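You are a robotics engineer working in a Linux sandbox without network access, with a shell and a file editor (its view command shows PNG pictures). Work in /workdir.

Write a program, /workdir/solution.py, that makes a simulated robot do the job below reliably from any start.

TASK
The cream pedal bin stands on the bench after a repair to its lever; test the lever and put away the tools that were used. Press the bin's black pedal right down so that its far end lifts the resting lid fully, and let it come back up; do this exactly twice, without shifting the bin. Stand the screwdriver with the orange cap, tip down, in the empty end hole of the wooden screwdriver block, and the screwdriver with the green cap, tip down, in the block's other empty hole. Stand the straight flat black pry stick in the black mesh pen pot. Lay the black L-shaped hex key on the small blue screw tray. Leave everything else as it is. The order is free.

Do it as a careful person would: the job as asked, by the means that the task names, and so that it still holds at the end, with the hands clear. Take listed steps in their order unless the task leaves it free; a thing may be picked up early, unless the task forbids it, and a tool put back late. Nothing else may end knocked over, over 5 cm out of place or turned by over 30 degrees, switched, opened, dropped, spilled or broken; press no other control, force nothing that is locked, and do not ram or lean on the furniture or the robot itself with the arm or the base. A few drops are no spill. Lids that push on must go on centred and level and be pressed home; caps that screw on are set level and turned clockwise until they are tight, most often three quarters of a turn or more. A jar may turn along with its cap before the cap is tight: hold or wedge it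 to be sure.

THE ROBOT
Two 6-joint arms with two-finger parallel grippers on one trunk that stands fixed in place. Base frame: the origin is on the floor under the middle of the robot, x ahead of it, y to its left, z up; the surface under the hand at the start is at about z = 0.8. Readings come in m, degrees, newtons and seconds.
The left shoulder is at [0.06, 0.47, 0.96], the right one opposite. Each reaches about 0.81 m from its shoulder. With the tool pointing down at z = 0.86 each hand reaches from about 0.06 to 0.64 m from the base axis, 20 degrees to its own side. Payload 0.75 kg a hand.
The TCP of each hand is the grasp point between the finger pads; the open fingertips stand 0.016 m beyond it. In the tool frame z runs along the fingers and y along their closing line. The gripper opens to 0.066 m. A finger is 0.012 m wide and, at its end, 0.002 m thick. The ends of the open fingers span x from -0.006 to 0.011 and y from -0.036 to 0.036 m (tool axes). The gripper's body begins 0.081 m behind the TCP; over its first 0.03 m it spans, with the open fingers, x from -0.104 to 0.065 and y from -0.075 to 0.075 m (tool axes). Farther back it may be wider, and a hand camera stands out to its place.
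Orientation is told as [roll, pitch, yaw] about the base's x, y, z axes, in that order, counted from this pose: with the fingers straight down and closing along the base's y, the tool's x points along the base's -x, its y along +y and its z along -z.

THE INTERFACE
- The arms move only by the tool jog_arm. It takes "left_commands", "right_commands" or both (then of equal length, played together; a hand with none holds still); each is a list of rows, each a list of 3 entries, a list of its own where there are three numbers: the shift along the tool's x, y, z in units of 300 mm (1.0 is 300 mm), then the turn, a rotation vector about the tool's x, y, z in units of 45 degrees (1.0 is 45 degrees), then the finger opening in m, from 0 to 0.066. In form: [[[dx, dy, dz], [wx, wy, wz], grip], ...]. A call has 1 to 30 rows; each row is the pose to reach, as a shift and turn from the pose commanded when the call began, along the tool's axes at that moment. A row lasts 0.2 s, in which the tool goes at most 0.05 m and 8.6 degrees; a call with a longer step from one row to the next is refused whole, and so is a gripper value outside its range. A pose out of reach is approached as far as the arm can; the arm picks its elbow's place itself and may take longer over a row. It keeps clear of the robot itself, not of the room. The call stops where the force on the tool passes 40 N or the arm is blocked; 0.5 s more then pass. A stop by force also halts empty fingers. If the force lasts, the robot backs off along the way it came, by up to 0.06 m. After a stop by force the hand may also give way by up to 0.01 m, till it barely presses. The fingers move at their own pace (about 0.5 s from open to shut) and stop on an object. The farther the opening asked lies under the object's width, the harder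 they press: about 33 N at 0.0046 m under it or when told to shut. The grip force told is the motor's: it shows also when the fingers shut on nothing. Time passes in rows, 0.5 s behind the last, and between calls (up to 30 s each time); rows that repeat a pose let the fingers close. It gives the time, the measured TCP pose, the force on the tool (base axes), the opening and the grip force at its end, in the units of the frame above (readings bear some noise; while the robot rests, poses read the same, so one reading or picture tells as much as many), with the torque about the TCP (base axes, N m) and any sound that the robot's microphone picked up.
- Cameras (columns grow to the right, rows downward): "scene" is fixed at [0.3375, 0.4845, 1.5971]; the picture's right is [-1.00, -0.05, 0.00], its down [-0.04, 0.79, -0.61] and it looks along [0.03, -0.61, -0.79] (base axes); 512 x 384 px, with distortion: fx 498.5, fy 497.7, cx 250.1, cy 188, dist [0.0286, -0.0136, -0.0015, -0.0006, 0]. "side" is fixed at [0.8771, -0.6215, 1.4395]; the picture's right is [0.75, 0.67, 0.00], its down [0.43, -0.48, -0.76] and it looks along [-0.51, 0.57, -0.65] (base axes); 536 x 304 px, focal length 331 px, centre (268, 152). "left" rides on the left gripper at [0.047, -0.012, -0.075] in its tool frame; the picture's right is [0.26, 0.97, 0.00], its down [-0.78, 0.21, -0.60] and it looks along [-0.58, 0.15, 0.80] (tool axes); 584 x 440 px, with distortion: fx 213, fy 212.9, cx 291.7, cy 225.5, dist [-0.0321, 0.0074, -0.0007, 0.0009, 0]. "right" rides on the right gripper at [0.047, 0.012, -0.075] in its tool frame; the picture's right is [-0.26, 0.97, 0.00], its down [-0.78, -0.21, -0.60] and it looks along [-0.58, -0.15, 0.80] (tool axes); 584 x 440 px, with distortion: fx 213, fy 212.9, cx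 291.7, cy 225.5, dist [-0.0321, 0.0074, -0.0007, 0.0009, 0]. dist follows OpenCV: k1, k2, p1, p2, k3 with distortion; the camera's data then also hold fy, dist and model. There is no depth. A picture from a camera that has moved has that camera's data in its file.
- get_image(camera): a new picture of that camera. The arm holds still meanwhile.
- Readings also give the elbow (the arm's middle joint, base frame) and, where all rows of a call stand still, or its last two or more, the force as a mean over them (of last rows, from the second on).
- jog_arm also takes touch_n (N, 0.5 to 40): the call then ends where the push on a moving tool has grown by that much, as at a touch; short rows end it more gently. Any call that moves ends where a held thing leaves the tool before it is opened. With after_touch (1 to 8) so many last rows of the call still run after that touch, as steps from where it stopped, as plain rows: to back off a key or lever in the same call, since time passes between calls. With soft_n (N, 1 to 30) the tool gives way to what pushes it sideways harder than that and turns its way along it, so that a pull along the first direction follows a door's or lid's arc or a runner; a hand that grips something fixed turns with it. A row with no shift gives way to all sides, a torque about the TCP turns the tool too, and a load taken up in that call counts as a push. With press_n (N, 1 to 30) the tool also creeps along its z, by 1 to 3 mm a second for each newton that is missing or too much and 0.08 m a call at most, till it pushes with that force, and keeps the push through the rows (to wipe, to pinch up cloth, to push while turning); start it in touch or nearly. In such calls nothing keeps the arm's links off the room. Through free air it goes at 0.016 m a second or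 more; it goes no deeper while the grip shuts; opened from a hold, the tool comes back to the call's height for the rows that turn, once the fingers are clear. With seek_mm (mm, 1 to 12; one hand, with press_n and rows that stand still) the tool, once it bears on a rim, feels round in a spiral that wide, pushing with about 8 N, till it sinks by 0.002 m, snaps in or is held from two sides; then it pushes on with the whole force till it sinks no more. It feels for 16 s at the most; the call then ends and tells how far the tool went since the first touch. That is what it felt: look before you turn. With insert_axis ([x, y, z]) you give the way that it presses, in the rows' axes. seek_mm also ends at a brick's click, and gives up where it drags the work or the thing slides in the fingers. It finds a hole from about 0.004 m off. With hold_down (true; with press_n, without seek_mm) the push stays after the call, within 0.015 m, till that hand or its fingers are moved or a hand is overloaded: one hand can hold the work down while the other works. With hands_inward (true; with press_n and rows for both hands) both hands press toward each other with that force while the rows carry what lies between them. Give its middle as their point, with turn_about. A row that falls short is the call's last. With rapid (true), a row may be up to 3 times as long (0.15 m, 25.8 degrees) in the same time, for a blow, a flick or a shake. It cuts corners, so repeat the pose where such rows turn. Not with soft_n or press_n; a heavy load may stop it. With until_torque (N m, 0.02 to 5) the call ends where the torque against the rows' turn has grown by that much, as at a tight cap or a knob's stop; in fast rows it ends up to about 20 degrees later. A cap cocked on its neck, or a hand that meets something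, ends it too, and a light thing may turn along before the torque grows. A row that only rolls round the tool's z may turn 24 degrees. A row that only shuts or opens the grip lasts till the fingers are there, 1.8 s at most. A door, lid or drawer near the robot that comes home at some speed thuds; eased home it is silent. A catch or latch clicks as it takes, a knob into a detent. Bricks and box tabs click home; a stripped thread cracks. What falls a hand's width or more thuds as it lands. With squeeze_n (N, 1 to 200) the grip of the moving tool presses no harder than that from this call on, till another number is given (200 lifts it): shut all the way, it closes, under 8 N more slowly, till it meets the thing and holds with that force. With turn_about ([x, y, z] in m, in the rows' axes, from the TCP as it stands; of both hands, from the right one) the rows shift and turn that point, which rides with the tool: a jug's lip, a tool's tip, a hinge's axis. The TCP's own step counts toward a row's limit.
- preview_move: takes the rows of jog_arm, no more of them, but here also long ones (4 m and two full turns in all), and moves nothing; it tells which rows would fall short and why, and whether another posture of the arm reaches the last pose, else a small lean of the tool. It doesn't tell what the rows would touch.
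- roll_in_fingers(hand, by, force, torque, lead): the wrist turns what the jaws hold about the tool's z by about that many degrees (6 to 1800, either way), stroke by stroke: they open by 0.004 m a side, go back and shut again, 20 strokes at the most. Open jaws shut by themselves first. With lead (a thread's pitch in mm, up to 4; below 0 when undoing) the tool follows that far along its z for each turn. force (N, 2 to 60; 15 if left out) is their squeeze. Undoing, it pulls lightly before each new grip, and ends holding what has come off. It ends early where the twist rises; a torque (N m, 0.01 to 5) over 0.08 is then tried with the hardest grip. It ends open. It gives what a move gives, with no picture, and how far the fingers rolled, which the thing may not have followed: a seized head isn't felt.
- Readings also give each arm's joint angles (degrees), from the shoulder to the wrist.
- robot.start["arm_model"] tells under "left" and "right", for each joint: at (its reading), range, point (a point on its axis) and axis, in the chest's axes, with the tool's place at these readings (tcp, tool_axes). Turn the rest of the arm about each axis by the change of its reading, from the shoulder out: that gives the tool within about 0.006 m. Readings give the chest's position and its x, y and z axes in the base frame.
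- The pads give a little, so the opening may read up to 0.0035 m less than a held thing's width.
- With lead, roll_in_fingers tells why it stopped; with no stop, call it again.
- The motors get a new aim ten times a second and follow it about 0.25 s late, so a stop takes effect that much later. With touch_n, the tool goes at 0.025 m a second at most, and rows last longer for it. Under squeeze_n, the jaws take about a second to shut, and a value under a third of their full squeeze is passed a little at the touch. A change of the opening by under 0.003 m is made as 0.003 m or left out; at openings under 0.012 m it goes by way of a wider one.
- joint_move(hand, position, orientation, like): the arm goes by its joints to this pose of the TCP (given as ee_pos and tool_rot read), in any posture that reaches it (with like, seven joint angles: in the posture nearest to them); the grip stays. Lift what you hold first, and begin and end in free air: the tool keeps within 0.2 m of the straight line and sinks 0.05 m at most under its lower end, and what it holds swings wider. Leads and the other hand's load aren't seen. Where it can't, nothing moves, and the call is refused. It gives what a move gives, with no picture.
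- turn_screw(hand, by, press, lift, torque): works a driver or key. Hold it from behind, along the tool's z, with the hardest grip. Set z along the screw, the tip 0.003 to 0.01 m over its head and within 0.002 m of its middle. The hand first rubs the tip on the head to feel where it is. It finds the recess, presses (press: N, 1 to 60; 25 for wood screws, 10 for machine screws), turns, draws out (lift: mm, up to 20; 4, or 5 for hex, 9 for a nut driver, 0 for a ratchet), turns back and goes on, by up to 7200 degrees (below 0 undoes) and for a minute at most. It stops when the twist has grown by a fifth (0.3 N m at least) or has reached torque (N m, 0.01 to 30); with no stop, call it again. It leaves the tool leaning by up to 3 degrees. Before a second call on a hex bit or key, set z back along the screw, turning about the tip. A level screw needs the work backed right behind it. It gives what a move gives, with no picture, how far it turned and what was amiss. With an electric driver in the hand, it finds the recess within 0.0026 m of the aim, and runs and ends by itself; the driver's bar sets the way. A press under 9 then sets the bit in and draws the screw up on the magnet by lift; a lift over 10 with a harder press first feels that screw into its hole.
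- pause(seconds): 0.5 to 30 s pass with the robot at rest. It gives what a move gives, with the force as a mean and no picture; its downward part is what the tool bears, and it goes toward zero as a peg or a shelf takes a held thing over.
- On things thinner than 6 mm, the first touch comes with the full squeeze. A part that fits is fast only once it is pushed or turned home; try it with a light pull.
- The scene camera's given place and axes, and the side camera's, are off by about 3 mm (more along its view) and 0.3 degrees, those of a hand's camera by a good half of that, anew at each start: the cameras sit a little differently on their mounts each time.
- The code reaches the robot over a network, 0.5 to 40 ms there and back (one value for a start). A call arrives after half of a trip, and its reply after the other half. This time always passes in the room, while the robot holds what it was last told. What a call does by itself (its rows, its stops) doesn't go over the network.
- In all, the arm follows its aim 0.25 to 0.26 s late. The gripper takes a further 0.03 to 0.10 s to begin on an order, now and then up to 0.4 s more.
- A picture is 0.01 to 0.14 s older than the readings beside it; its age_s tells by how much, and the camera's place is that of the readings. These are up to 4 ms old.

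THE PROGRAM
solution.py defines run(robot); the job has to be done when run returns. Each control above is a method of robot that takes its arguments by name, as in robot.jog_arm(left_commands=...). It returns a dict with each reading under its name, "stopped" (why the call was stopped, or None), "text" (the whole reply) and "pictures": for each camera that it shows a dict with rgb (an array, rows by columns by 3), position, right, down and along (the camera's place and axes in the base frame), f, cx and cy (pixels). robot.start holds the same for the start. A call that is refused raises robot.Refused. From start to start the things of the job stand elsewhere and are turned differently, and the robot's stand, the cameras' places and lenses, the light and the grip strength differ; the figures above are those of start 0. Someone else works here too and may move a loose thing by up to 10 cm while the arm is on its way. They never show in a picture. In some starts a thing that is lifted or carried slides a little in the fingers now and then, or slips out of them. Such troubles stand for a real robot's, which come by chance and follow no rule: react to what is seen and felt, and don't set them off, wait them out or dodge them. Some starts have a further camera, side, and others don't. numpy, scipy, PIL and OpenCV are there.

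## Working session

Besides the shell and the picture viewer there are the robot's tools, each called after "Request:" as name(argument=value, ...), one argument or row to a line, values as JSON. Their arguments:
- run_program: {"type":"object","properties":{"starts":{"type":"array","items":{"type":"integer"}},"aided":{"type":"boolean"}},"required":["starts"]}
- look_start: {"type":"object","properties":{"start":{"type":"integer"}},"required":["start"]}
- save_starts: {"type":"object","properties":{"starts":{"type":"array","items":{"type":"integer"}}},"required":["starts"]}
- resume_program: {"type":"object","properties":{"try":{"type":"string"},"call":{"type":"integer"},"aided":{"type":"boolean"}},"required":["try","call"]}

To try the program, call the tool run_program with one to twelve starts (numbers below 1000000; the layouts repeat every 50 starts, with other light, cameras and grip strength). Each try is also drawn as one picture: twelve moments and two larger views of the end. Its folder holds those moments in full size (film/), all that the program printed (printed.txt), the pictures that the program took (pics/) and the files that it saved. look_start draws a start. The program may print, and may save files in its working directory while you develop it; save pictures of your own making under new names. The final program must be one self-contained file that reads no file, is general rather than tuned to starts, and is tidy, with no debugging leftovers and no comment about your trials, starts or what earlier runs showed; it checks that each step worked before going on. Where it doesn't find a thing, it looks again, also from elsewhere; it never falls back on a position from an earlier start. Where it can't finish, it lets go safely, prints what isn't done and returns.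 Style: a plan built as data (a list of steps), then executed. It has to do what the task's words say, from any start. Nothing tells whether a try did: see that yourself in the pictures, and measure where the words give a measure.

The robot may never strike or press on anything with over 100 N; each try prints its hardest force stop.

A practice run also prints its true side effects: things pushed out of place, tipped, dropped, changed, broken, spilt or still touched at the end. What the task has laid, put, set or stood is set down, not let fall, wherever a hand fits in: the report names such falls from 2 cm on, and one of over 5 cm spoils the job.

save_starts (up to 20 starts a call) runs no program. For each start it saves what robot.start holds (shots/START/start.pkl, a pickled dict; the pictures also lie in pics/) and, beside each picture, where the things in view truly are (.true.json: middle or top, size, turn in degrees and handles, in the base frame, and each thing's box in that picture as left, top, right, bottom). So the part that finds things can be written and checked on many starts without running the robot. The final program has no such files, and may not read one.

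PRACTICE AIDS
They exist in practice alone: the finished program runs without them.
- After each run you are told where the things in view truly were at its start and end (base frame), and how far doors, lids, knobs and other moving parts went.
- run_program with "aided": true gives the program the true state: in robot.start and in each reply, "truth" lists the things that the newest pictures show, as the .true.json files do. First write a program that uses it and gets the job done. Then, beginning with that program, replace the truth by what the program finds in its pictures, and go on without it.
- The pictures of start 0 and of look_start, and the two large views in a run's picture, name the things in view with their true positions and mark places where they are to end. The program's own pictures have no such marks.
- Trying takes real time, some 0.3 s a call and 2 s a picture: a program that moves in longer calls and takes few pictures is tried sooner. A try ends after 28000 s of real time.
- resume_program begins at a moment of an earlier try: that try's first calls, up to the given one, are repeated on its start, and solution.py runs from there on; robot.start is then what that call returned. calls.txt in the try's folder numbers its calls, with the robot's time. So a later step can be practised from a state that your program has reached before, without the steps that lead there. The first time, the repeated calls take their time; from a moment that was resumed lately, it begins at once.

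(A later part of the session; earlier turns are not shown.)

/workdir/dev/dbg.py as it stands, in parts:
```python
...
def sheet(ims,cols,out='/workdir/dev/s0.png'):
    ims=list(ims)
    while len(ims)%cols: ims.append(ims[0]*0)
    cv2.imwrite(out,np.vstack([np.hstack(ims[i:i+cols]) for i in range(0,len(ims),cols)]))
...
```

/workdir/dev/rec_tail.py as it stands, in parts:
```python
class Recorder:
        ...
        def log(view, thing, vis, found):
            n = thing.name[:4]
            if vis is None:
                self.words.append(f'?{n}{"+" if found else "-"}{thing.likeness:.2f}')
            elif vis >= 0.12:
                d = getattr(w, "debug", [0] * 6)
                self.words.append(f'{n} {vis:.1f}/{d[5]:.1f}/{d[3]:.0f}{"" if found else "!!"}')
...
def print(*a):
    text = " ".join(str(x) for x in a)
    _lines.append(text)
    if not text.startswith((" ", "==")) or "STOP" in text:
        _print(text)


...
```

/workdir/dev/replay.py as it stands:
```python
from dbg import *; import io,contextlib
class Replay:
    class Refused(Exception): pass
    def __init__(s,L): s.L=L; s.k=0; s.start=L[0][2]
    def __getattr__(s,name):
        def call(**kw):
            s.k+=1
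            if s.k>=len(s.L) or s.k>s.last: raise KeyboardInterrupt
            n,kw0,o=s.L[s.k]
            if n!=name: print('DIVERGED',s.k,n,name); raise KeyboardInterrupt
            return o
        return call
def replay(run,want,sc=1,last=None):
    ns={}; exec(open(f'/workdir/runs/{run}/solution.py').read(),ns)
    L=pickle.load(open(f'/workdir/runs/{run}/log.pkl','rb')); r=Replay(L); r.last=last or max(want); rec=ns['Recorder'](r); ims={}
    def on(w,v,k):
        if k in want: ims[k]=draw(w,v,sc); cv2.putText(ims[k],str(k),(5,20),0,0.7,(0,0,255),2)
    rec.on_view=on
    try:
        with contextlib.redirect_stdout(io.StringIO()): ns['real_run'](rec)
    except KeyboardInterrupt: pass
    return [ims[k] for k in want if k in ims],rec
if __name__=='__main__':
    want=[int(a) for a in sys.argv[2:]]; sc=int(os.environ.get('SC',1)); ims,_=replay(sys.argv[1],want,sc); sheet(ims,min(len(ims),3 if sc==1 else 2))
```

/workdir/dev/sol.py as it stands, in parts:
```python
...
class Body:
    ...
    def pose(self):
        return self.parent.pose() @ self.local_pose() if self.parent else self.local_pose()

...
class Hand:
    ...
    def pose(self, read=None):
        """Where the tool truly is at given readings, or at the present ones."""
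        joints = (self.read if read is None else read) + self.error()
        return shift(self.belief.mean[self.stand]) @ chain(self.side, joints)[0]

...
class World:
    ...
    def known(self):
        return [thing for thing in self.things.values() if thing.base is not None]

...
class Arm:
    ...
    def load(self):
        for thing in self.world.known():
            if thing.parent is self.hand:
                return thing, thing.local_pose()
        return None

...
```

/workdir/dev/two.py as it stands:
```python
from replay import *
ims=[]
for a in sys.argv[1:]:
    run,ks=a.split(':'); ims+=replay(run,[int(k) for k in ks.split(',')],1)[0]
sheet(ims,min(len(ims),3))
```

```bash
cd /workdir; for s in 29 79 129; do echo "##### $s"; grep -n droop runs/024_start$s/debug.txt; grep -v -E "      (settle|low)" runs/024_start$s/debug.txt | awk '/== lay the hex/{f=1} /== stand/{f=0} f' | cut -c1-150 | head -48; done
```

```text
##### 29
198:   droop
== lay the hex key on the screw tray
   grasp cost 0.01 right [-0.  0. -1.] [-1. -0.  0.] [ 0.016 -0.     0.013]
   [95] right scre 0.9/0.9/1 oran 0.4/1.0/0 gree 0.6/1.0/0 hex  0.2/0.3/0!! ?hex -0.83
   clutter {1: np.int64(78), -1: np.int64(0)}
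   [98] right oran 0.4/1.0/1 gree 0.8/1.0/0 hex  0.8/0.8/2 ?hex +0.83
   [100] right oran 0.4/1.0/1 gree 0.7/1.0/0 hex  0.6/0.8/0!! hex  0.6/0.8/0 ?hex +0.83
   grip 0.0038 height -0.2
   [117] right oran 0.3/1.0/0 gree 0.6/1.0/0 hex  0.3/1.0/3
   spot cost 0.00
   [120] right scre 0.5/1.0/0 hex  0.3/1.0/0
   doubt 0.7 True True
   [127] right scre 0.5/1.0/0 hex  0.3/1.0/0
   miss [  0.7   0.7 -30.8]
   [137] right scre 0.4/1.0/1!! scre 0.4/1.0/1 hex  0.3/0.7/2
   rest [  2.6   1.3 -13.5] first 14.5
   spot cost 0.00
   [140] right scre 0.5/1.0/0 hex  0.3/0.8/1
   doubt 1.0 True True
   [145] right scre 0.5/1.0/0 hex  0.3/1.0/1
   miss [  0.2   0.9 -28.3]
   [153] right scre 0.5/1.0/1 hex  0.3/1.0/0
   rest [  1.    0.2 -14.6] first 14.8
   spot cost 0.00
   [156] right scre 0.5/1.0/0 hex  0.3/1.0/1
   doubt 1.6 True True
   [161] right scre 0.5/1.0/0 hex  0.3/1.0/0
   miss [  0.3   0.8 -29.8]
   [172] right scre 0.5/1.0/0!! scre 0.5/1.0/0 hex  0.3/0.8/3
   rest [  1.    0.1 -10.7] first 12.9
   spot cost 0.00
   [175] right scre 0.6/1.0/0 hex  0.3/1.0/0
   doubt 2.3 True True
   [178] left scre 0.9/1.0/0 bloc 0.8/0.9/1 hex  0.6/0.9/3
   doubt 0.5 True True
   [191] right scre 0.7/0.9/10 hex  0.3/0.8/1
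   miss [  2.1   0.9 -29.5]
   [196] right scre 0.7/1.0/1 hex  0.3/1.0/0
   miss [  0.4   0.8 -29.7]
   [207] right scre 0.5/1.0/1!! scre 0.5/1.0/1 hex  0.3/1.0/4
   rest [  0.8   1.2 -12.1] first 14.2
Trouble while trying to lay the hex key on the screw tray: the hex key could not be set down in its place.
== lay the hex key on the screw tray
   grasp cost 3.51 right [0.06 1.   0.04] [-1.    0.06  0.  ] [ 0.015 -0.015 -0.001]
   [414] right hex  0.7/1.0/0 ?pry -0.00 ?hex +0.83
   [416] right hex  0.7/1.0/1 ?pry -0.00 ?hex +0.83
   grip 0.0038 height -0.1
   [435] right hex  0.4/1.0/0 ?pry -0.00
   spot cost 3.25
##### 79
== lay the hex key on the screw tray
   grasp cost 0.01 right [-0. -0. -1.] [-1.  0.  0.] [0.016 0.    0.014]
   [97] right scre 0.9/1.0/2 oran 0.4/1.0/1 gree 0.5/1.0/0 hex  0.1/0.1/0!! ?hex -0.83
   clutter {1: np.int64(78), -1: np.int64(0)}
   [100] right oran 0.5/1.0/1 gree 0.7/1.0/0 pry  0.2/1.0/0 hex  0.8/0.8/2 ?hex +0.83
   [102] right oran 0.3/1.0/0 gree 0.6/1.0/0 hex  0.8/0.8/4 ?hex +0.83
   grip 0.004 height -0.1
   [119] right oran 0.3/1.0/0 gree 0.5/1.0/0 hex  0.3/1.0/3
   spot cost 0.00
   [122] right scre 0.5/1.0/0 hex  0.3/1.0/1
   doubt 0.9 True True
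   [129] right scre 0.5/1.0/0 hex  0.3/1.0/0
   miss [ -0.8   0.5 -31.2]
   [139] right scre 0.3/1.0/2!! scre 0.3/1.0/2 hex  0.3/0.8/2
   rest [  1.4  -1.  -14.2] first 15.2
   spot cost 0.00
   [142] right scre 0.5/1.0/0 hex  0.3/0.8/1
   doubt 1.7 True True
   [147] right scre 0.5/1.0/0 hex  0.3/0.9/0
   miss [  0.8  -0.1 -32.9]
   [158] right scre 0.4/0.8/1 hex  0.3/1.0/1
   rest [ -0.4  -0.9 -13.1] first 13.9
   spot cost 0.00
   [161] right scre 0.5/1.0/2 hex  0.3/0.9/1
   doubt 2.2 True True
   [164] left scre 1.0/1.0/1 bloc 0.2/0.9/0 blue 0.8/1.0/1 yell 1.0/1.0/0 gree 0.6/1.0/5 hex  0.5/0.9/6
   doubt 0.7 True True
   [171] right scre 0.5/1.0/1!! scre 0.5/1.0/1 hex  0.3/1.0/3
   miss [ -0.    1.1 -28.8]
   [179] right scre 0.5/1.0/0!! scre 0.5/1.0/0 hex  0.3/1.0/3
   rest [  1.   -1.8 -14. ] first 15.7
   spot cost 0.49
   [182] right scre 0.6/1.0/0 hex  0.3/1.0/0
   doubt 2.6 True True
   [185] left scre 0.9/1.0/2 bloc 0.8/0.9/0 hex  0.5/0.9/2
   doubt 0.6 True True
   [200] right scre 0.6/1.0/1 hex  0.3/1.0/1
   miss [ -2.6  -1.7 -30.1]
   [213] right scre 0.6/1.0/4 hex  0.2/1.0/1
   miss [  4.9   0.3 -25.5]
   [226] right scre 0.5/1.0/1 hex  0.3/1.0/0
   miss [ 12.   10.9 -41.8]
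   [239] right scre 0.6/1.0/1 hex  0.3/1.0/0
   miss [ 11.7   6.3 -30.2]
   [245] right scre 0.6/1.0/0 hex  0.3/1.0/0
   rest [ 10.8   6.6 -23.5] first 23.9
Trouble while trying to lay the hex key on the screw tray: the hex key could not be set down in its place.
== lay the hex key on the screw tray
##### 129
== lay the hex key on the screw tray
   grasp cost 0.01 right [-0.  0. -1.] [-1. -0.  0.] [ 0.016 -0.     0.014]
   [99] right scre 0.9/1.0/4 oran 0.4/1.0/0 gree 0.5/0.9/0 ?pen -0.84 ?hex -0.83
   clutter {1: np.int64(75), -1: np.int64(0)}
   [102] right oran 0.5/1.0/1 gree 0.7/1.0/1 hex  0.8/0.8/3 ?pen -0.84 ?hex +0.83
   [104] right oran 0.3/1.0/0 gree 0.7/1.0/0 hex  0.8/0.8/4 ?pen -0.84 ?hex +0.83
   grip 0.0037 height -0.0
   [120] right oran 0.3/1.0/0 gree 0.6/1.0/0 hex  0.3/1.0/2 ?pen -0.84
   spot cost 0.00
   [123] right scre 0.5/1.0/0 hex  0.3/1.0/1 ?pen -0.84
   doubt 0.8 True True
   [130] right scre 0.5/1.0/0 bloc 0.1/1.0/1 hex  0.3/1.0/0 ?pen -0.84
   miss [  0.6  -0.9 -30.3]
   [140] right scre 0.4/1.0/2!! scre 0.4/1.0/2 hex  0.3/1.0/1!! hex  0.3/1.0/1 ?pen -0.84
   rest [  3.1  -0.4 -12.7] first 15.1
   spot cost 0.00
   [143] right scre 0.6/1.0/2 hex  0.3/1.0/0 ?pen -0.84
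   doubt 2.0 True True
   [146] left scre 1.0/1.0/1 bloc 0.2/1.0/0 blue 0.8/1.0/0 yell 1.0/1.0/0 gree 0.8/1.0/1 hex  0.6/1.0/5 ?pen -0.84
   doubt 0.5 True True
   [157] right scre 0.6/1.0/3 hex  0.3/0.9/2 ?pen -0.84
   miss [ -0.5   0.4 -28.8]
   [165] right scre 0.5/1.0/1!! scre 0.5/1.0/1 hex  0.3/0.9/4 ?pen -0.84
   rest [ -1.2  -0.1 -14.8] first 16.4
   spot cost 0.09
   [168] right scre 0.7/1.0/0 hex  0.3/1.0/0 ?pen -0.84
   doubt 2.2 True True
   [171] left scre 0.9/1.0/1 bloc 0.9/0.9/1 blue 0.2/1.0/0 hex  0.5/0.8/3 ?pen -0.84
   doubt 0.6 True True
   [178] right scre 0.7/1.0/0 hex  0.3/1.0/0 ?pen -0.84
   miss [ -0.4   0.8 -33.1]
   [189] right scre 0.5/1.0/2!! scre 0.5/1.0/2 hex  0.3/1.0/9 ?pen -0.84
   rest [ -0.7  -0.5 -11.9] first 14.8
   spot cost 4.35
   [193] right scre 0.5/1.0/0 bloc 0.2/1.0/1 oran 0.9/0.7/2 gree 0.9/0.9/0 pen  0.8/1.0/1 bin 0.2/0.9/0 pry  0.9/1.0/0 hex  0.3/0.8/1 ?pen +0.84
   doubt 2.7 True True
   [196] left scre 0.8/1.0/0 bloc 0.8/0.9/1 blue 0.3/1.0/0 yell 0.2/1.0/0 hex  0.7/0.8/6 ?pen -0.84
   doubt 0.6 True True
   [207] right scre 0.5/0.9/0 bloc 0.5/0.9/1 oran 0.9/0.8/0 gree 0.9/0.8/1 pen  0.8/1.0/0 bin 0.2/0.9/0 pry  0.8/1.0/0 hex  0.3/0.9/1 ?pen +0.84
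   miss [  0.5   0.3 -31. ]
   [221] right scre 0.5/1.0/0 bloc 0.3/0.9/0 oran 0.9/0.9/0 gree 0.9/0.9/0 pen  0.6/1.0/0 bin 0.2/0.8/0 pry  0.5/0.9/0 hex  0.2/0.2/1!! ?pen +0.84
   rest [ 0.1 -1.3  1.4] first -1.3
   [225] right scre 0.8/1.0/2!! scre 0.8/1.0/2 bloc 0.4/0.9/2 oran 0.9/0.9/0 gree 0.6/0.8/1 pen  0.8/0.9/0 bin 0.2/0.9/0 pry  0.7/1.0/0 hex  0.9/0.5/1
   after False [ 0.0017 -0.0243  0.0055] [-0.94  0.34  0.  ]
   [227] right scre 0.9/1.0/2 oran 0.9/0.8/2 gree 0.9/0.9/0 pry  0.6/1.0/0 hex  0.8/0.9/3!! hex  0.8/0.9/3 ?pen -0.84
   after True [ 0.4502 -0.265   0.8025] [-0.42 -0.91 -0.  ]
Trouble while trying to lay the hex key on the screw tray: the hex key did not stay in its place.
== lay the hex key on the screw tray
```

```bash
cd /workdir; awk '/== stand the pry/{f=1} f' runs/024_start29/debug.txt | cut -c1-170 | head -50
```

```text
== stand the pry stick in the pen pot
   grasp cost 0.46 left [ 0.21 -0.   -0.98] [-0.98 -0.   -0.21] [-0.046  0.     0.016]
   [369] left bin 0.4/0.9/0 pry  1.0/1.0/0 ?hex -0.83
   [371] left bin 0.4/1.0/0 pry  1.0/1.0/0 ?hex -0.83
      settle [-0.8  2.  -1.6] [-0.34 -0.96 -0.16  0.64 -0.29 -0.68]
      settle [-0.4 -1.  -0.3] [-0.17 -1.06 -0.11  0.54 -0.22 -0.11]
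      low [-0.2  0.1 -2.9] trail 0.1 [ 0.7 -0.5  7.2]
      low [ 0.5 -0.1 -6.1] trail -0.1 [ 1.4 -2.6  6.6]
      low [ 0.3 -0.1 -9. ] trail -0.0 [ 1.5 -2.5  7.3]
      low [  0.3  -0.4 -12.7] trail -0.7 [ 1.  -2.7  6.4]
      low [ -0.   -0.2 -16. ] trail -1.0 [-1.6  2.3  3.8]
      low [ -0.2   0.4 -17.8] trail 0.2 [-0.5 -1.3 10.2]
      low [ -0.1   0.2 -17.9] trail 3.1 [-1.2  2.4 16.6]
   STOP stopped in row 1 (left hand): the force on the tool passed its limit at 40 N (the readings are from after the stop); the commanded pose is now the mea
Trouble while trying to stand the pry stick in the pen pot: the left arm stopped in row 1 (left hand): the force on the tool passed its limit at 40 N (the readings are fr
== lay the hex key on the screw tray
      settle [ -2.3   6.7 -16.7] [-0.17 -0.8  -0.16 -0.25  0.35  0.11]
      settle [-0.6 -0.7  0.2] [-0.05 -0.87 -0.03 -0.23  0.22  0.59]
      low [ 0.4 -0.8 -2.9] trail 0.1 [ 1.  -2.1  6.7]
      low [ 0.4 -0.2 -6. ] trail -0.0 [-0.7  0.1  4.1]
      low [-0.3  0.6 -9.7] trail -0.7 [-2.   1.6  5.8]
      low [  0.3  -0.1 -11.8] trail 0.2 [ 0.8 -0.9  7. ]
      low [  0.2  -0.  -15.2] trail -0.2 [ 1.6 -2.1  6.3]
      low [  0.    0.  -17.9] trail 0.1 [ 0.3 -1.7  6.4]
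      low [  0.7   0.6 -21.3] trail -0.3 [1.4 0.9 5.3]
      low [  1.2   0.3 -24.2] trail -0.2 [ 1.  -1.7  7.7]
      low [  1.3   0.2 -27.3] trail -0.3 [ 1.2 -1.   5.9]
      low [  0.8   0.4 -30. ] trail -0.0 [ 1.6 -1.4  6.3]
      low [  0.9   0.3 -33.1] trail -0.1 [ 0.2 -0.4  5.7]
      low [  1.2  -0.3 -35.7] trail 0.3 [ 0.6 -2.6  6. ]
      low [  1.   -0.4 -39. ] trail 0.0 [ 0.  -0.6  6.4]
      low [  1.9  -0.7 -39.6] trail 2.4 [ 0.5 -1.9  9.8]
      low [  2.7  -0.7 -40. ] trail 5.0 [ 2.2 -3.3 18.5]
   grasp cost 3.51 right [0.06 1.   0.04] [-1.    0.06  0.  ] [ 0.015 -0.015 -0.001]
   [414] right hex  0.7/1.0/0 ?pry -0.00 ?hex +0.83
   [416] right hex  0.7/1.0/1 ?pry -0.00 ?hex +0.83
      settle [-1.4  0.2 -1.9] [ 0.25 -0.13 -0.41  0.56  0.34 -0.54]
      settle [ 0.8 -1.5  0.3] [ 0.42  0.06 -0.7   0.55  0.44 -0.36]
      settle [0.7 0.7 0.1] [ 0.39  0.01 -0.58  0.74  0.53 -0.58]
      low [ 0.1  0.6 -3.2] trail -0.2 [1.  4.  5.9]
      low [ 0.2  0.8 -5.9] trail 0.1 [2.4 3.9 6.7]
      low [-0.2  0.1 -9.4] trail -0.4 [1.9 2.3 5.1]
      low [ -0.3  -0.  -11.6] trail 0.4 [1.9 3.2 5.5]
      low [ -0.    0.  -15.1] trail -0.1 [2.7 4.3 6.4]
      low [ -0.1  -0.3 -18. ] trail 0.0 [ 0.6 -1.3  8.9]
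      low [  0.   0. -18.] trail 3.0 [ 0.5  0.7 13.5]
      low [  0.2   0.2 -18. ] trail 6.0 [ 3.   6.5 18.1]
   grip 0.0038 height -0.1
   [435] right hex  0.4/1.0/0 ?pry -0.00
   spot cost 3.25
```

```bash
cd /workdir/dev; export OMP_NUM_THREADS=1 OPENBLAS_NUM_THREADS=1; python two.py 024_start29:3,95,98,100,117,120; grep -n "?pry\|pry " ../runs/024_start29/debug.txt | tail -22 | cut -c1-200; sed -n 378,386p ../runs/024_start29/calls.txt; python - <<'E'
import pickle
L=pickle.load(open('/workdir/runs/024_start29/log.pkl','rb'))
for k in range(380,388):
    n,kw,o=L[k]; print(k,n,o.get('left_ee_pos'),o.get('left_ft_force'),o.get('stopped'), (kw.get('left_commands') or [0])[-1])
E
```

```text
279:   [369] left bin 0.4/0.9/0 pry  1.0/1.0/0 ?hex -0.83
280:   [371] left bin 0.4/1.0/0 pry  1.0/1.0/0 ?hex -0.83
291:Trouble while trying to stand the pry stick in the pen pot: the left arm stopped in row 1 (left hand): the force on the tool passed its limit at 40 N (the readings are from after the stop); the co
311:   [414] right hex  0.7/1.0/0 ?pry -0.00 ?hex +0.83
312:   [416] right hex  0.7/1.0/1 ?pry -0.00 ?hex +0.83
325:   [435] right hex  0.4/1.0/0 ?pry -0.00
327:   [438] right scre 0.2/1.0/1 hex  0.4/1.0/0 ?pry +0.82
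329:   [441] left scre 1.0/1.0/1 pry  1.0/0.9/5!! pry  1.0/0.9/5 hex  0.8/0.9/2 ?pry +0.82
334:   [450] right scre 0.2/1.0/0 pry  0.5/0.9/2 hex  0.4/1.0/0 ?pry +0.82
348:   [464] right scre 0.1/1.0/0 pry  0.9/0.9/4 hex  0.3/1.0/0 ?pry +0.82
350:   [468] right scre 0.4/0.9/0 bloc 0.8/0.9/0 blue 0.9/1.0/2!! blue 0.9/1.0/2 yell 0.9/1.0/4 oran 0.9/1.0/0 gree 0.9/0.9/17 bin 0.3/0.8/1 pry  0.9/0.9/0 hex  0.8/1.0/2 ?pry +0.82
352:== stand the pry stick in the pen pot
353:Trouble while trying to stand the pry stick in the pen pot: no hand can get at the pry stick.
354:== stand the pry stick in the pen pot
355:Trouble while trying to stand the pry stick in the pen pot: no hand can get at the pry stick.
356:== stand the pry stick in the pen pot
357:Trouble while trying to stand the pry stick in the pen pot: no hand can get at the pry stick.
358:== stand the pry stick in the pen pot
359:Trouble while trying to stand the pry stick in the pen pot: no hand can get at the pry stick.
360:== stand the pry stick in the pen pot
361:Trouble while trying to stand the pry stick in the pen pot: no hand can get at the pry stick.
363:Not done: stand the pry stick in the pen pot.
378 523.4 s jog_arm
379 524.1 s jog_arm
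380 524.8 s jog_arm
381 525.5 s jog_arm
382 526.2 s jog_arm
383 526.9 s jog_arm
384 527.7 s jog_arm
385 528.4 s jog_arm
386 529.9 s jog_arm
380 jog_arm [0.3275, 0.1891, 0.8229] [1.0, -2.7, 6.4] None [[0.0015784191808099202, 0.0007518151635768633, 0.009819710780956115], [-0.0003329573527092613, -0.00037003922553630915, -0.000462028740687603], 0.0195]
381 jog_arm [0.3273, 0.1893, 0.8197] [-1.6, 2.3, 3.8] None [[0.0015811105486059538, 0.0007494075708795733, 0.00981898288737145], [-0.00033224677601235595, -0.00036961142842953333, -0.00045447988664810903], 0.0195]
382 jog_arm [0.3271, 0.1899, 0.8178] [-0.5, -1.3, 10.2] None [[0.0015851462062508685, 0.0007476217053098422, 0.00981951916554443], [-0.0003324628378613748, -0.000367505343210921, -0.0004473068181173701], 0.0195]
383 jog_arm [0.3272, 0.1897, 0.8177] [-1.2, 2.4, 16.6] None [[0.001787723597291846, 0.0010877598924595444, 0.00976406503334637], [-0.0003410840324267714, -0.0003720637989961692, -0.0004501651216426622], 0.0195]
384 jog_arm [0.3272, 0.1897, 0.8177] [-4.0, 3.3, 13.7] None [[-0.0010912060828693892, -0.0005099284463410774, -0.0067239084182335596], [0.00022884818200366312, 0.0002483202196563095, 0.0003009566418515335], 0.0195]
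385 jog_arm [0.3276, 0.1926, 0.8178] [0.4, -1.0, 0.7] stopped in row 1 (left hand): the force on the tool passed its limit at 40 N (the readings are from after the stop); the commanded pose is now the measured one [[0.0, 9.251858538542972e-17, 0.0], [-4.81537461154448e-18, -1.2669673053682296e-17, 1.277296130545142e-17], 0.0]
386 jog_arm [0.3275, 0.1929, 0.8178] [-1.3, 1.6, 0.3] None [[3.7007434154171886e-16, 4.625929269271486e-17, 0.0], [7.574809773837256e-19, -1.729100774166101e-17, 1.447093627768268e-18], 0.0]
387 jog_arm [0.3251, 0.1945, 0.8738] [0.8, -0.1, -10.1] None [[-0.042151818729197675, -0.02317277490565322, -0.2183082052604631], [0.02441059900634228, -0.003082698547939734, 0.009074999287733464], 0.0]
```

View /workdir/dev/s0.png

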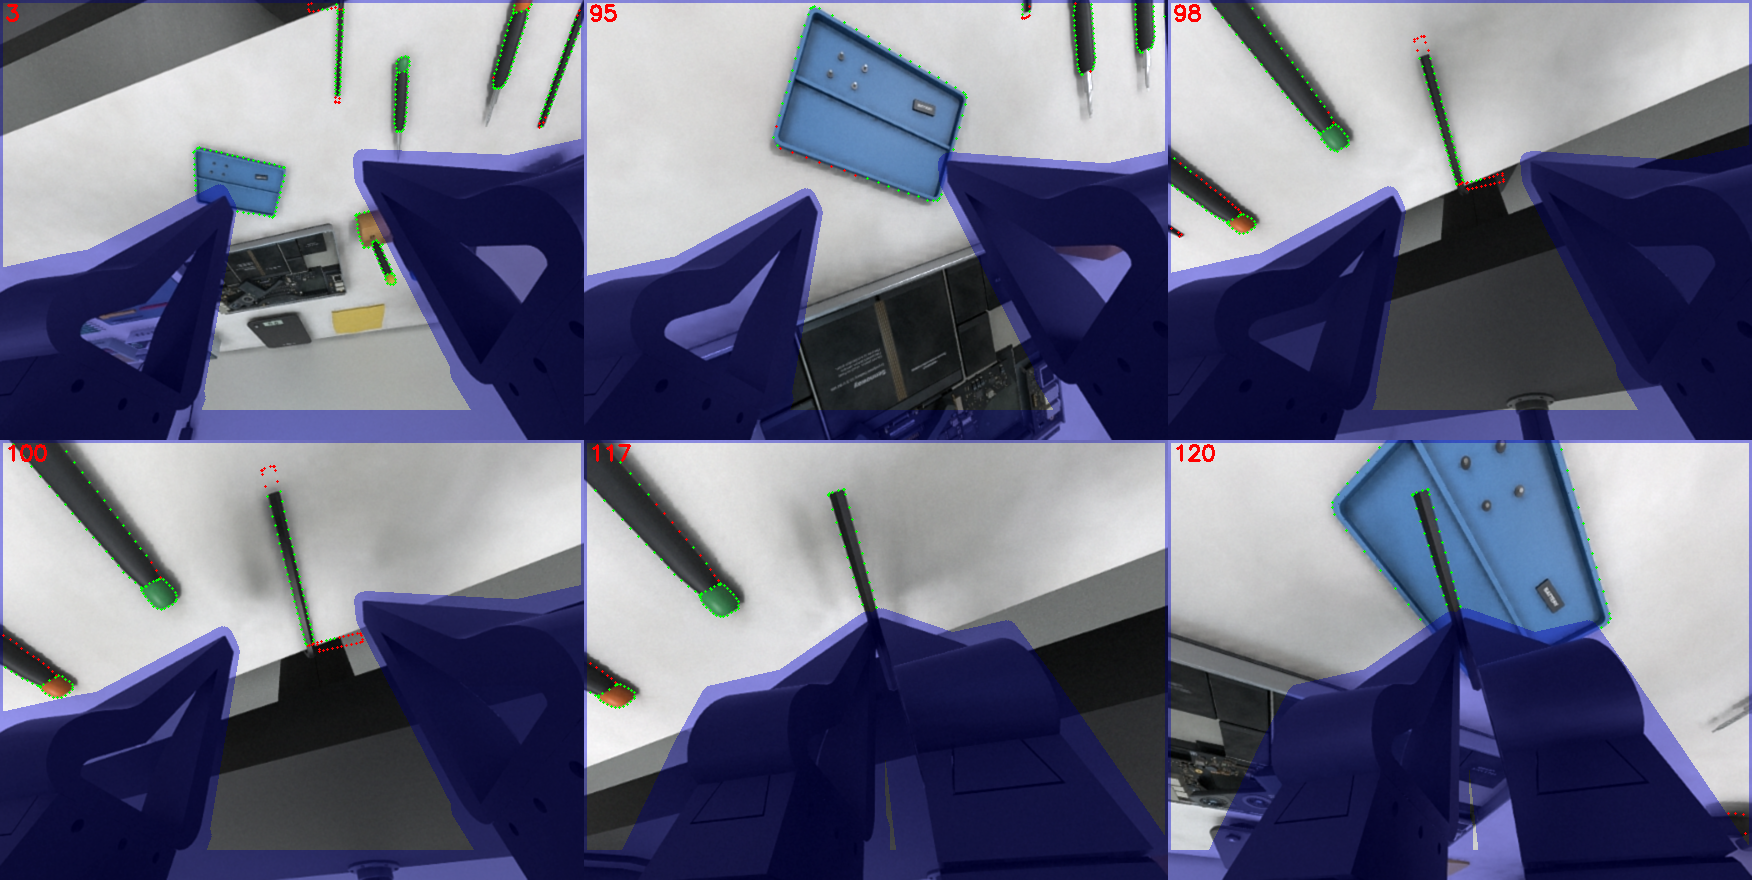

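```bash
cd /workdir/dev; export OMP_NUM_THREADS=1 OPENBLAS_NUM_THREADS=1; cat > t1.py <<'E'
from replay import *
ims,rec=replay('024_start29',[438,441,464,468],1,last=470)
for t in rec.job.world.known(): print(t.name,np.round(t.pose()[:3,3],3),np.round(t.pose()[:3,0],2),np.round(t.pose()[:3,2],2),round(t.likeness,2),t.fallen)
sheet(ims,2)
ims,rec=replay('024_start79',[3],1,last=604)
for t in rec.job.world.known(): print(t.name,np.round(t.pose()[:3,3],3),np.round(t.pose()[:3,0],2),np.round(t.pose()[:3,2],2),round(t.likeness,2),t.fallen)
E
python t1.py; grep -v -E "      (settle|low)" ../runs/024_start79/debug.txt | awk '/could not be set/{f=1} f' | cut -c1-170 | head -14;  grep -v -E "      (settle|low)" ../runs/024_start79/debug.txt | tail -32 | cut -c1-170; python - <<'E'
import pickle
L=pickle.load(open('/workdir/runs/022_start182/log.pkl','rb'))
for k in range(118,126):
    n,kw,o=L[k]; print(k,n,o.get('right_ee_pos'),o.get('right_ft_force'),(o.get('stopped') or '')[:30], (kw.get('right_commands') or [[0,0,0]])[-1][2],o.get('right_gripper_width'))
E
```

```text
screw tray [ 0.4 -0.2  0.8] [0.5 0.9 0. ] [-0. -0.  1.] 0.88 False
block [0.6 0.  0.8] [-0. -1.  0.] [0. 0. 1.] 0.97 False
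blue driver [ 0.6 -0.   0.9] [-0.1  0.  -1. ] [-0. -1. -0.] 0.86 False
yellow driver [ 0.6 -0.   0.9] [-0.1 -0.  -1. ] [-0. -1.  0.] 0.88 False
orange driver [0.6 0.1 0.9] [ 0.1 -0.  -1. ] [-1.   0.1 -0.1] 1.0 False
green driver [0.6 0.  0.9] [-0.1 -0.  -1. ] [-1.   0.2  0.1] 1.0 False
pen pot [0.4 0.4 0.8] [ 1.  0. -0.] [ 0. -0.  1.] 0.88 False
bin [0.5 0.2 0.8] [0.9 0.3 0. ] [-0.  0.  1.] 1.0 False
pry stick [ 0.6 -0.3  0.8] [ 0.  1. -0.] [0. 0. 1.] 0.82 True
hex key [ 0.4 -0.3  0.8] [ 0.2  1.  -0. ] [ 0. -0. -1.] 0.83 True
screw tray [ 0.4 -0.2  0.8] [0.4 0.9 0. ] [-0. -0.  1.] 0.88 False
block [0.6 0.  0.8] [ 0. -1.  0.] [-0.  0.  1.] 0.96 False
blue driver [ 0.6 -0.   0.9] [-0.1 -0.1 -1. ] [ 0.  -1.   0.1] 0.84 False
yellow driver [ 0.6 -0.1  0.9] [-0.1 -0.  -1. ] [ 0. -1.  0.] 0.88 False
orange driver [0.5 0.1 0.9] [ 0.1 -0.1 -1. ] [-1.   0.2 -0.1] 1.0 False
green driver [0.6 0.  0.9] [-0.1  0.  -1. ] [-1.   0.2  0.1] 1.0 False
pen pot [0.4 0.4 0.8] [ 1. -0.  0.] [-0. -0.  1.] 0.88 False
bin [0.5 0.2 0.8] [0.9 0.3 0. ] [-0. -0.  1.] 0.96 False
pry stick [0.4 0.4 0.9] [-0.2 -0.1 -1. ] [-0.9 -0.2  0.2] 0.91 False
hex key [ 0.8 -0.2  0.8] [-0.  1. -0.] [0.1 0.  1. ] 0.72 True
Trouble while trying to lay the hex key on the screw tray: the hex key could not be set down in its place.
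== stand the green screwdriver in the inner hole
Trouble while trying to stand the green screwdriver in the inner hole: the right arm fell short.
== stand the orange screwdriver in the end hole
   grasp cost 0.12 left [ 0.5  -0.   -0.87] [-0.87 -0.   -0.5 ] [0.028 0.    0.011]
   [278] left bloc 0.4/0.9/0 oran 0.7/1.0/0 gree 0.4/1.0/0 pen  0.2/1.0/0 bin 0.2/0.9/0 pry  0.9/1.0/0 ?hex -0.00
   [280] left bloc 0.5/0.6/0!! bloc 0.5/0.6/0!! oran 0.8/1.0/1 gree 0.4/0.7/0!! gree 0.4/0.7/0!! bin 0.2/0.8/0 pry  0.6/1.0/0 ?bloc-0.00 ?hex -0.00
   grip 0.0125 height 1.4
   [297] left oran 0.6/1.0/0 gree 0.2/0.6/1!! pen  0.1/0.9/0 pry  0.5/1.0/0 ?bloc-0.00 ?hex -0.00
   [299] right scre 0.6/1.0/21!! scre 0.6/1.0/21 bloc 0.9/1.0/1 blue 0.4/1.0/0 yell 0.7/1.0/1 bin 0.4/1.0/0 ?bloc+0.96 ?hex -0.00
   spot cost 0.00
   [303] left scre 0.6/1.0/2 bloc 0.5/0.9/2 blue 0.8/1.0/3 yell 0.8/1.0/0 oran 0.6/0.8/4 bin 0.4/1.0/0 ?hex -0.00
   [305] left blue 0.4/1.0/1 yell 0.5/1.0/0 oran 0.6/0.8/1 ?hex -0.00
   doubt 1.8 True True
   [525] right scre 0.5/1.0/2!! scre 0.5/1.0/2 hex  0.2/1.0/7
   rest [  0.9  -0.3 -10.1] first 13.4
Trouble while trying to lay the hex key on the screw tray: the hex key could not be set down in its place.
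== stand the green screwdriver in the inner hole
   grasp cost 1.02 left [ 0.5  -0.   -0.87] [-0.87 -0.   -0.5 ] [0.028 0.    0.012]
   [548] left bloc 0.9/0.9/0 blue 1.0/1.0/0 yell 1.0/1.0/0 oran 1.0/1.0/0 gree 0.7/1.0/0 pen  0.1/1.0/0 bin 0.1/0.9/0 pry  0.2/0.9/0!! ?hex -0.00
   [550] left bloc 0.9/0.9/2 blue 1.0/1.0/0 yell 0.9/1.0/0 oran 1.0/1.0/0 gree 0.8/1.0/1 hex  0.3/1.0/11 ?hex +0.00
   grip 0.0125 height 0.9
   [566] left bloc 0.3/0.7/0 oran 0.8/1.0/1 gree 0.6/0.8/0 hex  0.3/1.0/5 ?hex +0.00
   spot cost 0.65
   [570] left scre 0.3/1.0/0 bloc 0.4/1.0/0 blue 0.7/1.0/1 yell 0.7/1.0/0 oran 0.9/1.0/0 gree 0.5/1.0/1!! gree 0.5/1.0/1 bin 0.4/0.9/0 ?hex -0.00
   [572] left yell 0.1/1.0/0 gree 0.6/1.0/0 bin 0.2/0.7/0 ?hex -0.00
   doubt 1.6 True True
   [574] right bloc 0.7/1.0/1 blue 0.8/1.0/1 yell 0.9/1.0/0 oran 0.8/1.0/0 gree 0.7/1.0/2 bin 0.2/1.0/0 ?hex +0.72
   doubt 0.8 True True
   [580] left yell 0.2/1.0/0 gree 0.6/1.0/0 bin 0.2/0.8/0 hex  1.0/0.7/9!! hex  1.0/0.7/9 ?hex +0.72
   miss [ -0.6  -0.  -47.1]
   STOP stopped in row 3 (left hand): it sank and bears again, or is held from two sides; the commanded pose is now the measured one
   [599] left blue 0.5/0.8/3 yell 0.4/1.0/4!! yell 0.4/1.0/4 oran 0.5/0.9/15 gree 0.6/1.0/5 ?hex -0.72
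   rest [ 2.8  5.6 -0.9] first 7.5
   [603] left bloc 0.4/0.9/18!! bloc 0.4/0.9/18 blue 0.6/1.0/11!! blue 0.6/1.0/11 yell 0.3/1.0/9!! yell 0.3/1.0/9 oran 0.5/1.0/2!! oran 0.5/1.0/2 gree 0.9/1.0/5 hex  0.3/
   after True [-0.016   0.0111  0.1324] [-0.02 -0.11 -0.99]
== lay the hex key on the screw tray
Trouble while trying to lay the hex key on the screw tray: no hand can get at the hex key.
== lay the hex key on the screw tray
Trouble while trying to lay the hex key on the screw tray: no hand can get at the hex key.
== lay the hex key on the screw tray
Trouble while trying to lay the hex key on the screw tray: no hand can get at the hex key.
== lay the hex key on the screw tray
Trouble while trying to lay the hex key on the screw tray: no hand can get at the hex key.
== take the hands clear
Not done: lay the hex key on the screw tray.
118 jog_arm [0.3047, -0.278, 0.8205] [1.0, 0.6, 5.9]  0.0185 0.0189
119 jog_arm [0.3048, -0.2779, 0.8196] [2.9, 2.0, 7.3]  0.0185 0.0189
120 jog_arm [0.3047, -0.2781, 0.8174] [3.3, 0.4, 6.4]  0.0185 0.0189
121 jog_arm [0.3046, -0.278, 0.8171] [3.2, 1.0, 15.6]  0.0185 0.0191
122 jog_arm [0.3048, -0.2779, 0.817] [2.5, 0.5, 28.8]  0.0185 0.0196
123 jog_arm [0.3047, -0.278, 0.8171] [1.5, -0.9, 18.8]  0.0185 0.0193
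124 jog_arm [0.3049, -0.2824, 0.817] [2.8, 2.1, 3.9] stopped in row 1 (right hand): 0.0 0.0076
125 jog_arm [0.3049, -0.2827, 0.817] [-0.1, -0.2, 0.6]  0.0 0.0046
```

View /workdir/dev/s0.png

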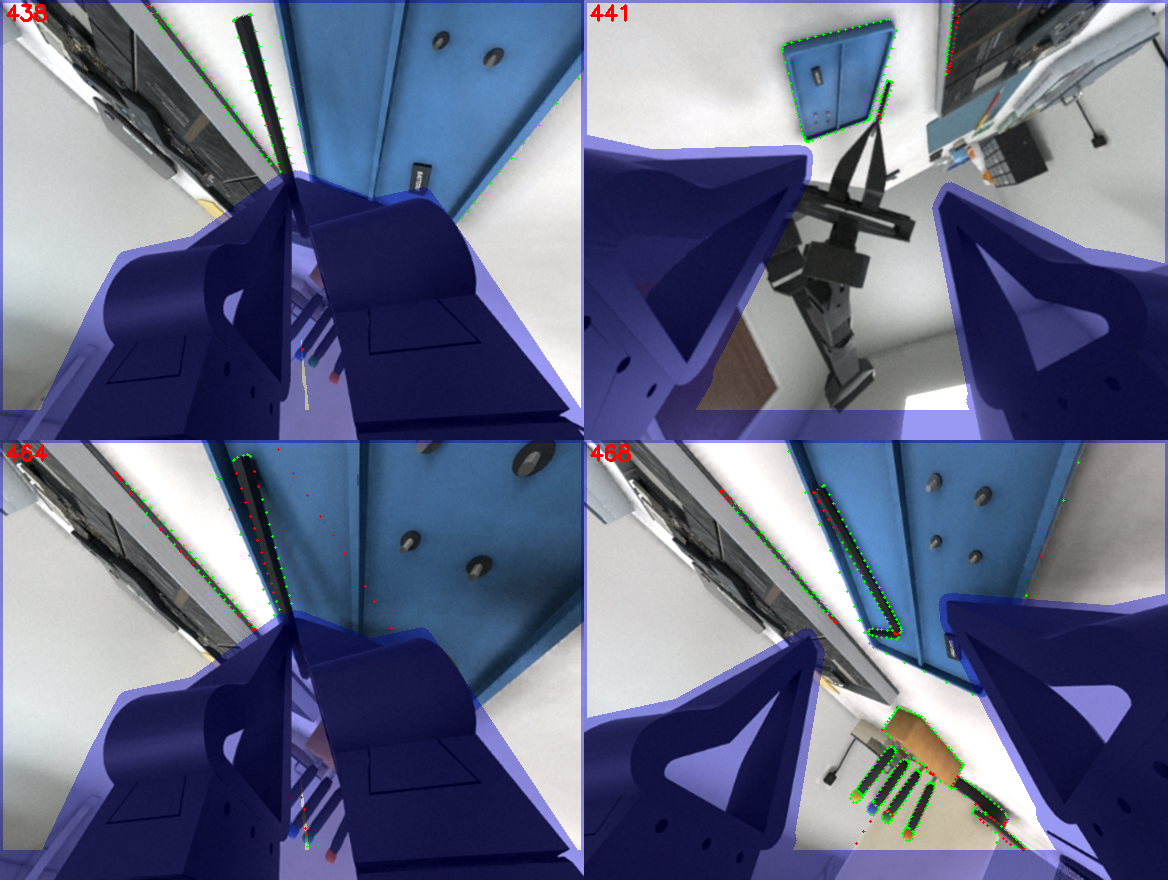

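```bash
cd /workdir/dev; export OMP_NUM_THREADS=1 OPENBLAS_NUM_THREADS=1; awk '/\[182\]/{f=1} /== stand the orange/{f=0} f' ../runs/024_start79/debug.txt | cut -c1-130 | grep -v " low " | head -50; python - <<'E'
import pickle,numpy as np
np.set_printoptions(suppress=True,precision=1,linewidth=200)
L=pickle.load(open('/workdir/runs/024_start79/log.pkl','rb'))
for k in list(range(180,184))+list(range(188,203,3))+list(range(244,277,1)):
    n,kw,o=L[k]
    if 'right_commands' in kw: print(k,len(kw['right_commands']),o.get('right_ee_pos'),o.get('right_ft_force'),o['right_joint angles'],(o.get('stopped') or '')[:30])
print(L[273][2]['text'][:900])
E
```

```text
   [182] right scre 0.6/1.0/0 hex  0.3/1.0/0
   doubt 2.6 True True
   [185] left scre 0.9/1.0/2 bloc 0.8/0.9/0 hex  0.5/0.9/2
   doubt 0.6 True True
      settle [-2.3  0.6 -3.6] [ 0.14  0.26 -1.43  0.11  0.65 -0.11]
      settle [0.8 1.9 1.2] [ 0.1   0.26 -0.91 -0.18  0.62  0.06]
      settle [-0.8 -1.7 -0.8] [ 0.14  0.32 -1.44  0.08  0.66 -0.32]
      settle [0.8 1.3 0.1] [ 0.07 -0.07 -0.55  0.06  0.3   0.  ]
      settle [ 1.  -0.7  1.4] [ 0.1   0.39 -1.01  0.3   0.72 -0.05]
      settle [-1.7 -0.8 -0.8] [ 0.16  0.27 -1.27  0.12  0.44 -0.25]
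   [200] right scre 0.6/1.0/1 hex  0.3/1.0/1
   miss [ -2.6  -1.7 -30.1]
      settle [3.1 1.  7.2] [ 0.21 -0.85  2.18  0.63 -2.17  0.41]
      settle [ 3.3  0.5 10. ] [ 0.33 -1.52  5.44  1.17 -4.71  1.06]
      settle [2.9 1.9 8.6] [ 0.36 -2.57  9.33  1.52 -7.27  1.44]
      settle [ 2.4 -0.9 10.5] [  0.58  -4.39  14.79   2.43 -11.2    2.71]
      settle [ 2.5 -0.6  9.9] [  0.81  -6.59  21.24   3.56 -15.03   4.31]
      settle [5.8 1.3 5.6] [  0.95  -8.44  26.52   4.78 -17.35   5.48]
   [213] right scre 0.6/1.0/4 hex  0.2/1.0/1
   miss [  4.9   0.3 -25.5]
      settle [1.2 0.6 9. ] [  1.06  -7.34  24.54   5.3  -18.84   6.61]
      settle [5.4 3.  7.5] [  1.12  -7.58  26.89   5.69 -20.03   7.  ]
      settle [9.3 4.  4.7] [  1.28  -7.95  28.7    6.14 -20.78   7.23]
      settle [9.8 5.  4.3] [  1.35  -7.73  28.95   6.46 -20.95   7.39]
      settle [10.6  6.7  2.5] [  1.36  -7.94  29.7    6.56 -21.21   7.39]
      settle [ 11.3  10.2 -10.3] [  1.02 -10.04  31.45   6.48 -21.05   7.66]
   [226] right scre 0.5/1.0/1 hex  0.3/1.0/0
   miss [ 12.   10.9 -41.8]
      settle [ 12.6   8.7 -12.2] [  0.88 -11.76  31.47   6.34 -20.67   7.38]
      settle [11.   6.5  2.3] [  0.95 -11.04  30.24   5.84 -20.34   6.75]
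      settle [11.9  7.9 -0.1] [  0.89 -11.8   31.43   5.97 -20.86   7.02]
      settle [12.1  6.1  1.8] [  1.   -11.48  30.88   6.05 -20.64   6.94]
      settle [10.9  8.5  0.7] [  0.87 -11.53  30.93   5.92 -20.56   6.95]
      settle [11.3  6.   1.9] [  0.96 -11.34  30.57   5.95 -20.59   6.97]
   [239] right scre 0.6/1.0/1 hex  0.3/1.0/0
   miss [ 11.7   6.3 -30.2]
   [245] right scre 0.6/1.0/0 hex  0.3/1.0/0
   rest [ 10.8   6.6 -23.5] first 23.9
Trouble while trying to lay the hex key on the screw tray: the hex key could not be set down in its place.
== stand the green screwdriver in the inner hole
Trouble while trying to stand the green screwdriver in the inner hole: the right arm fell short.
180 10 [0.4466, -0.2573, 0.8814] [7.6, 4.6, -6.0] [33.0, 42.5, 0.0, 64.2, -9.5, 101.6, -7.4] 
181 6 [0.4481, -0.256, 0.8534] [-22.9, -15.6, 1.0] [33.4, 51.9, 0.0, 55.0, -10.6, 109.6, -7.3] 
188 7 [0.4592, -0.2565, 0.8738] [-27.5, -17.8, 0.4] [32.7, 60.2, 0.0, 37.8, -12.7, 125.1, -9.9] 
191 6 [0.4527, -0.2555, 0.8405] [13.5, 9.0, 5.8] [33.3, 62.9, 0.0, 39.9, -12.3, 122.4, -8.8] 
194 3 [0.4548, -0.2579, 0.8521] [13.1, 9.6, -6.6] [32.8, 62.6, 0.0, 38.3, -12.6, 124.5, -9.8] 
197 6 [0.4525, -0.2529, 0.8403] [-17.3, -12.2, 3.2] [33.4, 63.4, 0.0, 38.8, -11.9, 123.1, -9.0] 
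244 1 [0.4421, -0.2602, 0.8345] [9.1, 5.3, 6.5] [33.5, 63.5, 0.0, 41.8, -12.7, 123.9, -9.7] 
246 5 [0.4421, -0.2602, 0.8345] [7.9, 4.0, 5.4] [33.5, 63.5, 0.0, 41.8, -12.7, 123.8, -9.7] 
247 20 [0.2575, -0.0744, 0.839] [7.8, 13.8, -0.6] [65.3, 26.0, 0.0, 97.5, -5.1, 54.6, -102.3] 
248 4 [0.2511, -0.0716, 0.8378] [8.1, 14.6, -1.0] [66.1, 25.5, 0.0, 98.5, -4.7, 53.1, -105.4] 
249 5 [0.2506, -0.0715, 0.8379] [5.8, 12.8, -1.0] [66.1, 25.5, 0.0, 98.6, -4.6, 53.1, -105.5] 
250 7 [0.2475, -0.0741, 0.8895] [0.5, -2.2, -9.7] [66.2, 20.6, 0.0, 95.4, -3.9, 62.2, -106.2] 
251 5 [0.2646, -0.068, 0.8726] [-7.2, -15.1, -1.8] [64.3, 25.4, 0.0, 91.0, -3.4, 63.8, -107.5] 
252 2 [0.2754, -0.065, 0.8773] [-3.8, -8.1, -2.1] [63.6, 25.4, 0.0, 90.1, -4.1, 63.1, -107.8] 
253 6 [0.2726, -0.0594, 0.8586] [1.9, 3.8, 5.2] [63.9, 27.6, 0.0, 90.3, -3.4, 60.7, -107.7] 
254 3 [0.2734, -0.0637, 0.8654] [7.0, 16.7, -3.2] [63.7, 26.6, 0.0, 90.6, -3.9, 61.6, -108.0] 
255 6 [0.268, -0.0649, 0.8526] [1.5, 3.5, 5.9] [64.2, 27.0, 0.0, 92.5, -3.5, 59.0, -107.1] 
256 1 [0.2674, -0.0648, 0.8499] [2.4, 3.8, 5.9] [64.2, 27.2, 0.0, 92.8, -3.5, 58.5, -107.1] 
257 1 [0.2672, -0.0657, 0.846] [0.2, 1.2, 5.8] [64.2, 27.6, 0.0, 93.1, -3.5, 58.1, -107.1] 
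258 1 [0.2673, -0.0651, 0.8439] [0.8, 1.5, 5.5] [64.2, 27.8, 0.0, 93.1, -3.5, 57.7, -107.0] 
259 1 [0.2676, -0.0646, 0.8407] [2.4, 3.0, 6.7] [64.2, 28.2, 0.0, 93.1, -3.5, 57.3, -107.0] 
260 1 [0.2673, -0.064, 0.8387] [1.0, 2.9, 9.0] [64.2, 28.4, 0.0, 93.3, -3.5, 56.8, -106.8] 
261 1 [0.2661, -0.0638, 0.8368] [-1.5, -0.9, 8.6] [64.4, 28.6, 0.0, 93.3, -3.5, 56.8, -106.8] 
262 1 [0.2659, -0.0633, 0.8344] [0.8, 4.1, 9.5] [64.4, 28.8, 0.0, 93.4, -3.5, 56.3, -106.8] 
263 1 [0.2661, -0.063, 0.8309] [1.7, 3.9, 8.9] [64.4, 29.2, 0.0, 93.5, -3.5, 55.8, -106.8] 
264 1 [0.2659, -0.0628, 0.828] [0.0, 4.8, 9.1] [64.4, 29.6, 0.0, 93.6, -3.5, 55.4, -106.8] 
265 1 [0.266, -0.063, 0.8249] [0.5, 4.8, 7.9] [64.4, 29.9, 0.0, 93.7, -3.5, 55.0, -106.8] 
266 1 [0.266, -0.063, 0.8216] [0.9, 4.1, 7.9] [64.4, 30.2, 0.0, 93.9, -3.5, 54.5, -106.8] 
267 1 [0.266, -0.0628, 0.8189] [1.4, 3.8, 7.8] [64.4, 30.6, 0.0, 93.9, -3.5, 54.2, -106.8] 
268 1 [0.2656, -0.0635, 0.8154] [-0.2, 4.3, 7.5] [64.4, 31.0, 0.0, 94.0, -3.5, 53.8, -106.8] 
269 1 [0.2656, -0.0633, 0.814] [0.5, 2.3, 11.2] [64.4, 31.1, 0.0, 94.1, -3.6, 53.6, -106.8] 
270 1 [0.2657, -0.0633, 0.8139] [1.8, 7.4, 17.0] [64.4, 31.1, 0.0, 94.1, -3.6, 53.6, -106.8] 
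271 1 [0.2656, -0.0633, 0.8139] [1.0, 3.9, 10.3] [64.4, 31.1, 0.0, 94.1, -3.6, 53.5, -106.8] 
272 5 [0.2656, -0.0632, 0.814] [0.0, 0.6, 7.7] [64.4, 31.1, 0.0, 94.1, -3.5, 53.5, -106.8] 
273 6 [0.2616, -0.0658, 0.8398] [-0.1, -2.2, -9.9] [64.7, 28.1, 0.0, 93.6, -3.4, 57.7, -107.2] 
274 7 [0.2606, -0.0658, 0.9003] [0.3, -2.1, -9.7] [64.9, 23.0, 0.0, 89.2, -3.3, 67.4, -107.5] 
275 20 [0.3039, -0.4322, 1.0836] [12.0, 2.2, 5.7] [10.8, -21.8, 0.0, 107.5, -2.5, 93.3, -17.0] 
276 7 [0.2579, -0.4768, 1.0962] [4.3, 0.7, 0.3] [0.4, -30.5, 0.0, 111.5, -2.4, 98.2, -0.8] 
clock: 355.7
left_ee_pos: [0.2663, 0.46, 1.1006]
left_tool_rot: [-4.1, -2.5, 2.1]
left_ft_force: [1.0, 0.7, 1.4]
left_moment: [0.02, 0.02, -0.01]
left_gripper_width: 0.0657
left_grip_force: 0.1
left_joint angles: [-1.1, -30.1, 0.0, 110.4, 4.0, 97.1, 1.4]
left_elbow: [-0.039, 0.4681, 1.249]
right_ee_pos: [0.2616, -0.0658, 0.8398]
right_tool_rot: [0.3, 2.9, 173.7]
right_ft_force: [-0.1, -2.2, -9.9]
right_moment: [0.34, -0.15, -0.02]
right_gripper_width: 0.0119
right_grip_force: 0.1
right_joint angles: [64.7, 28.1, 0.0, 93.6, -3.4, 57.7, -107.2]
right_elbow: [0.1429, -0.2949, 1.197]
right joints allow a turn about the tool's z of: [280.0, -60.0]
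chest position: [0.0, -0.0, 0.96]
chest axes: [[1.0, 0.0, 0.0], [0.0, 1.0, 0.0], [0.0, 0.0, 1.0]]
```

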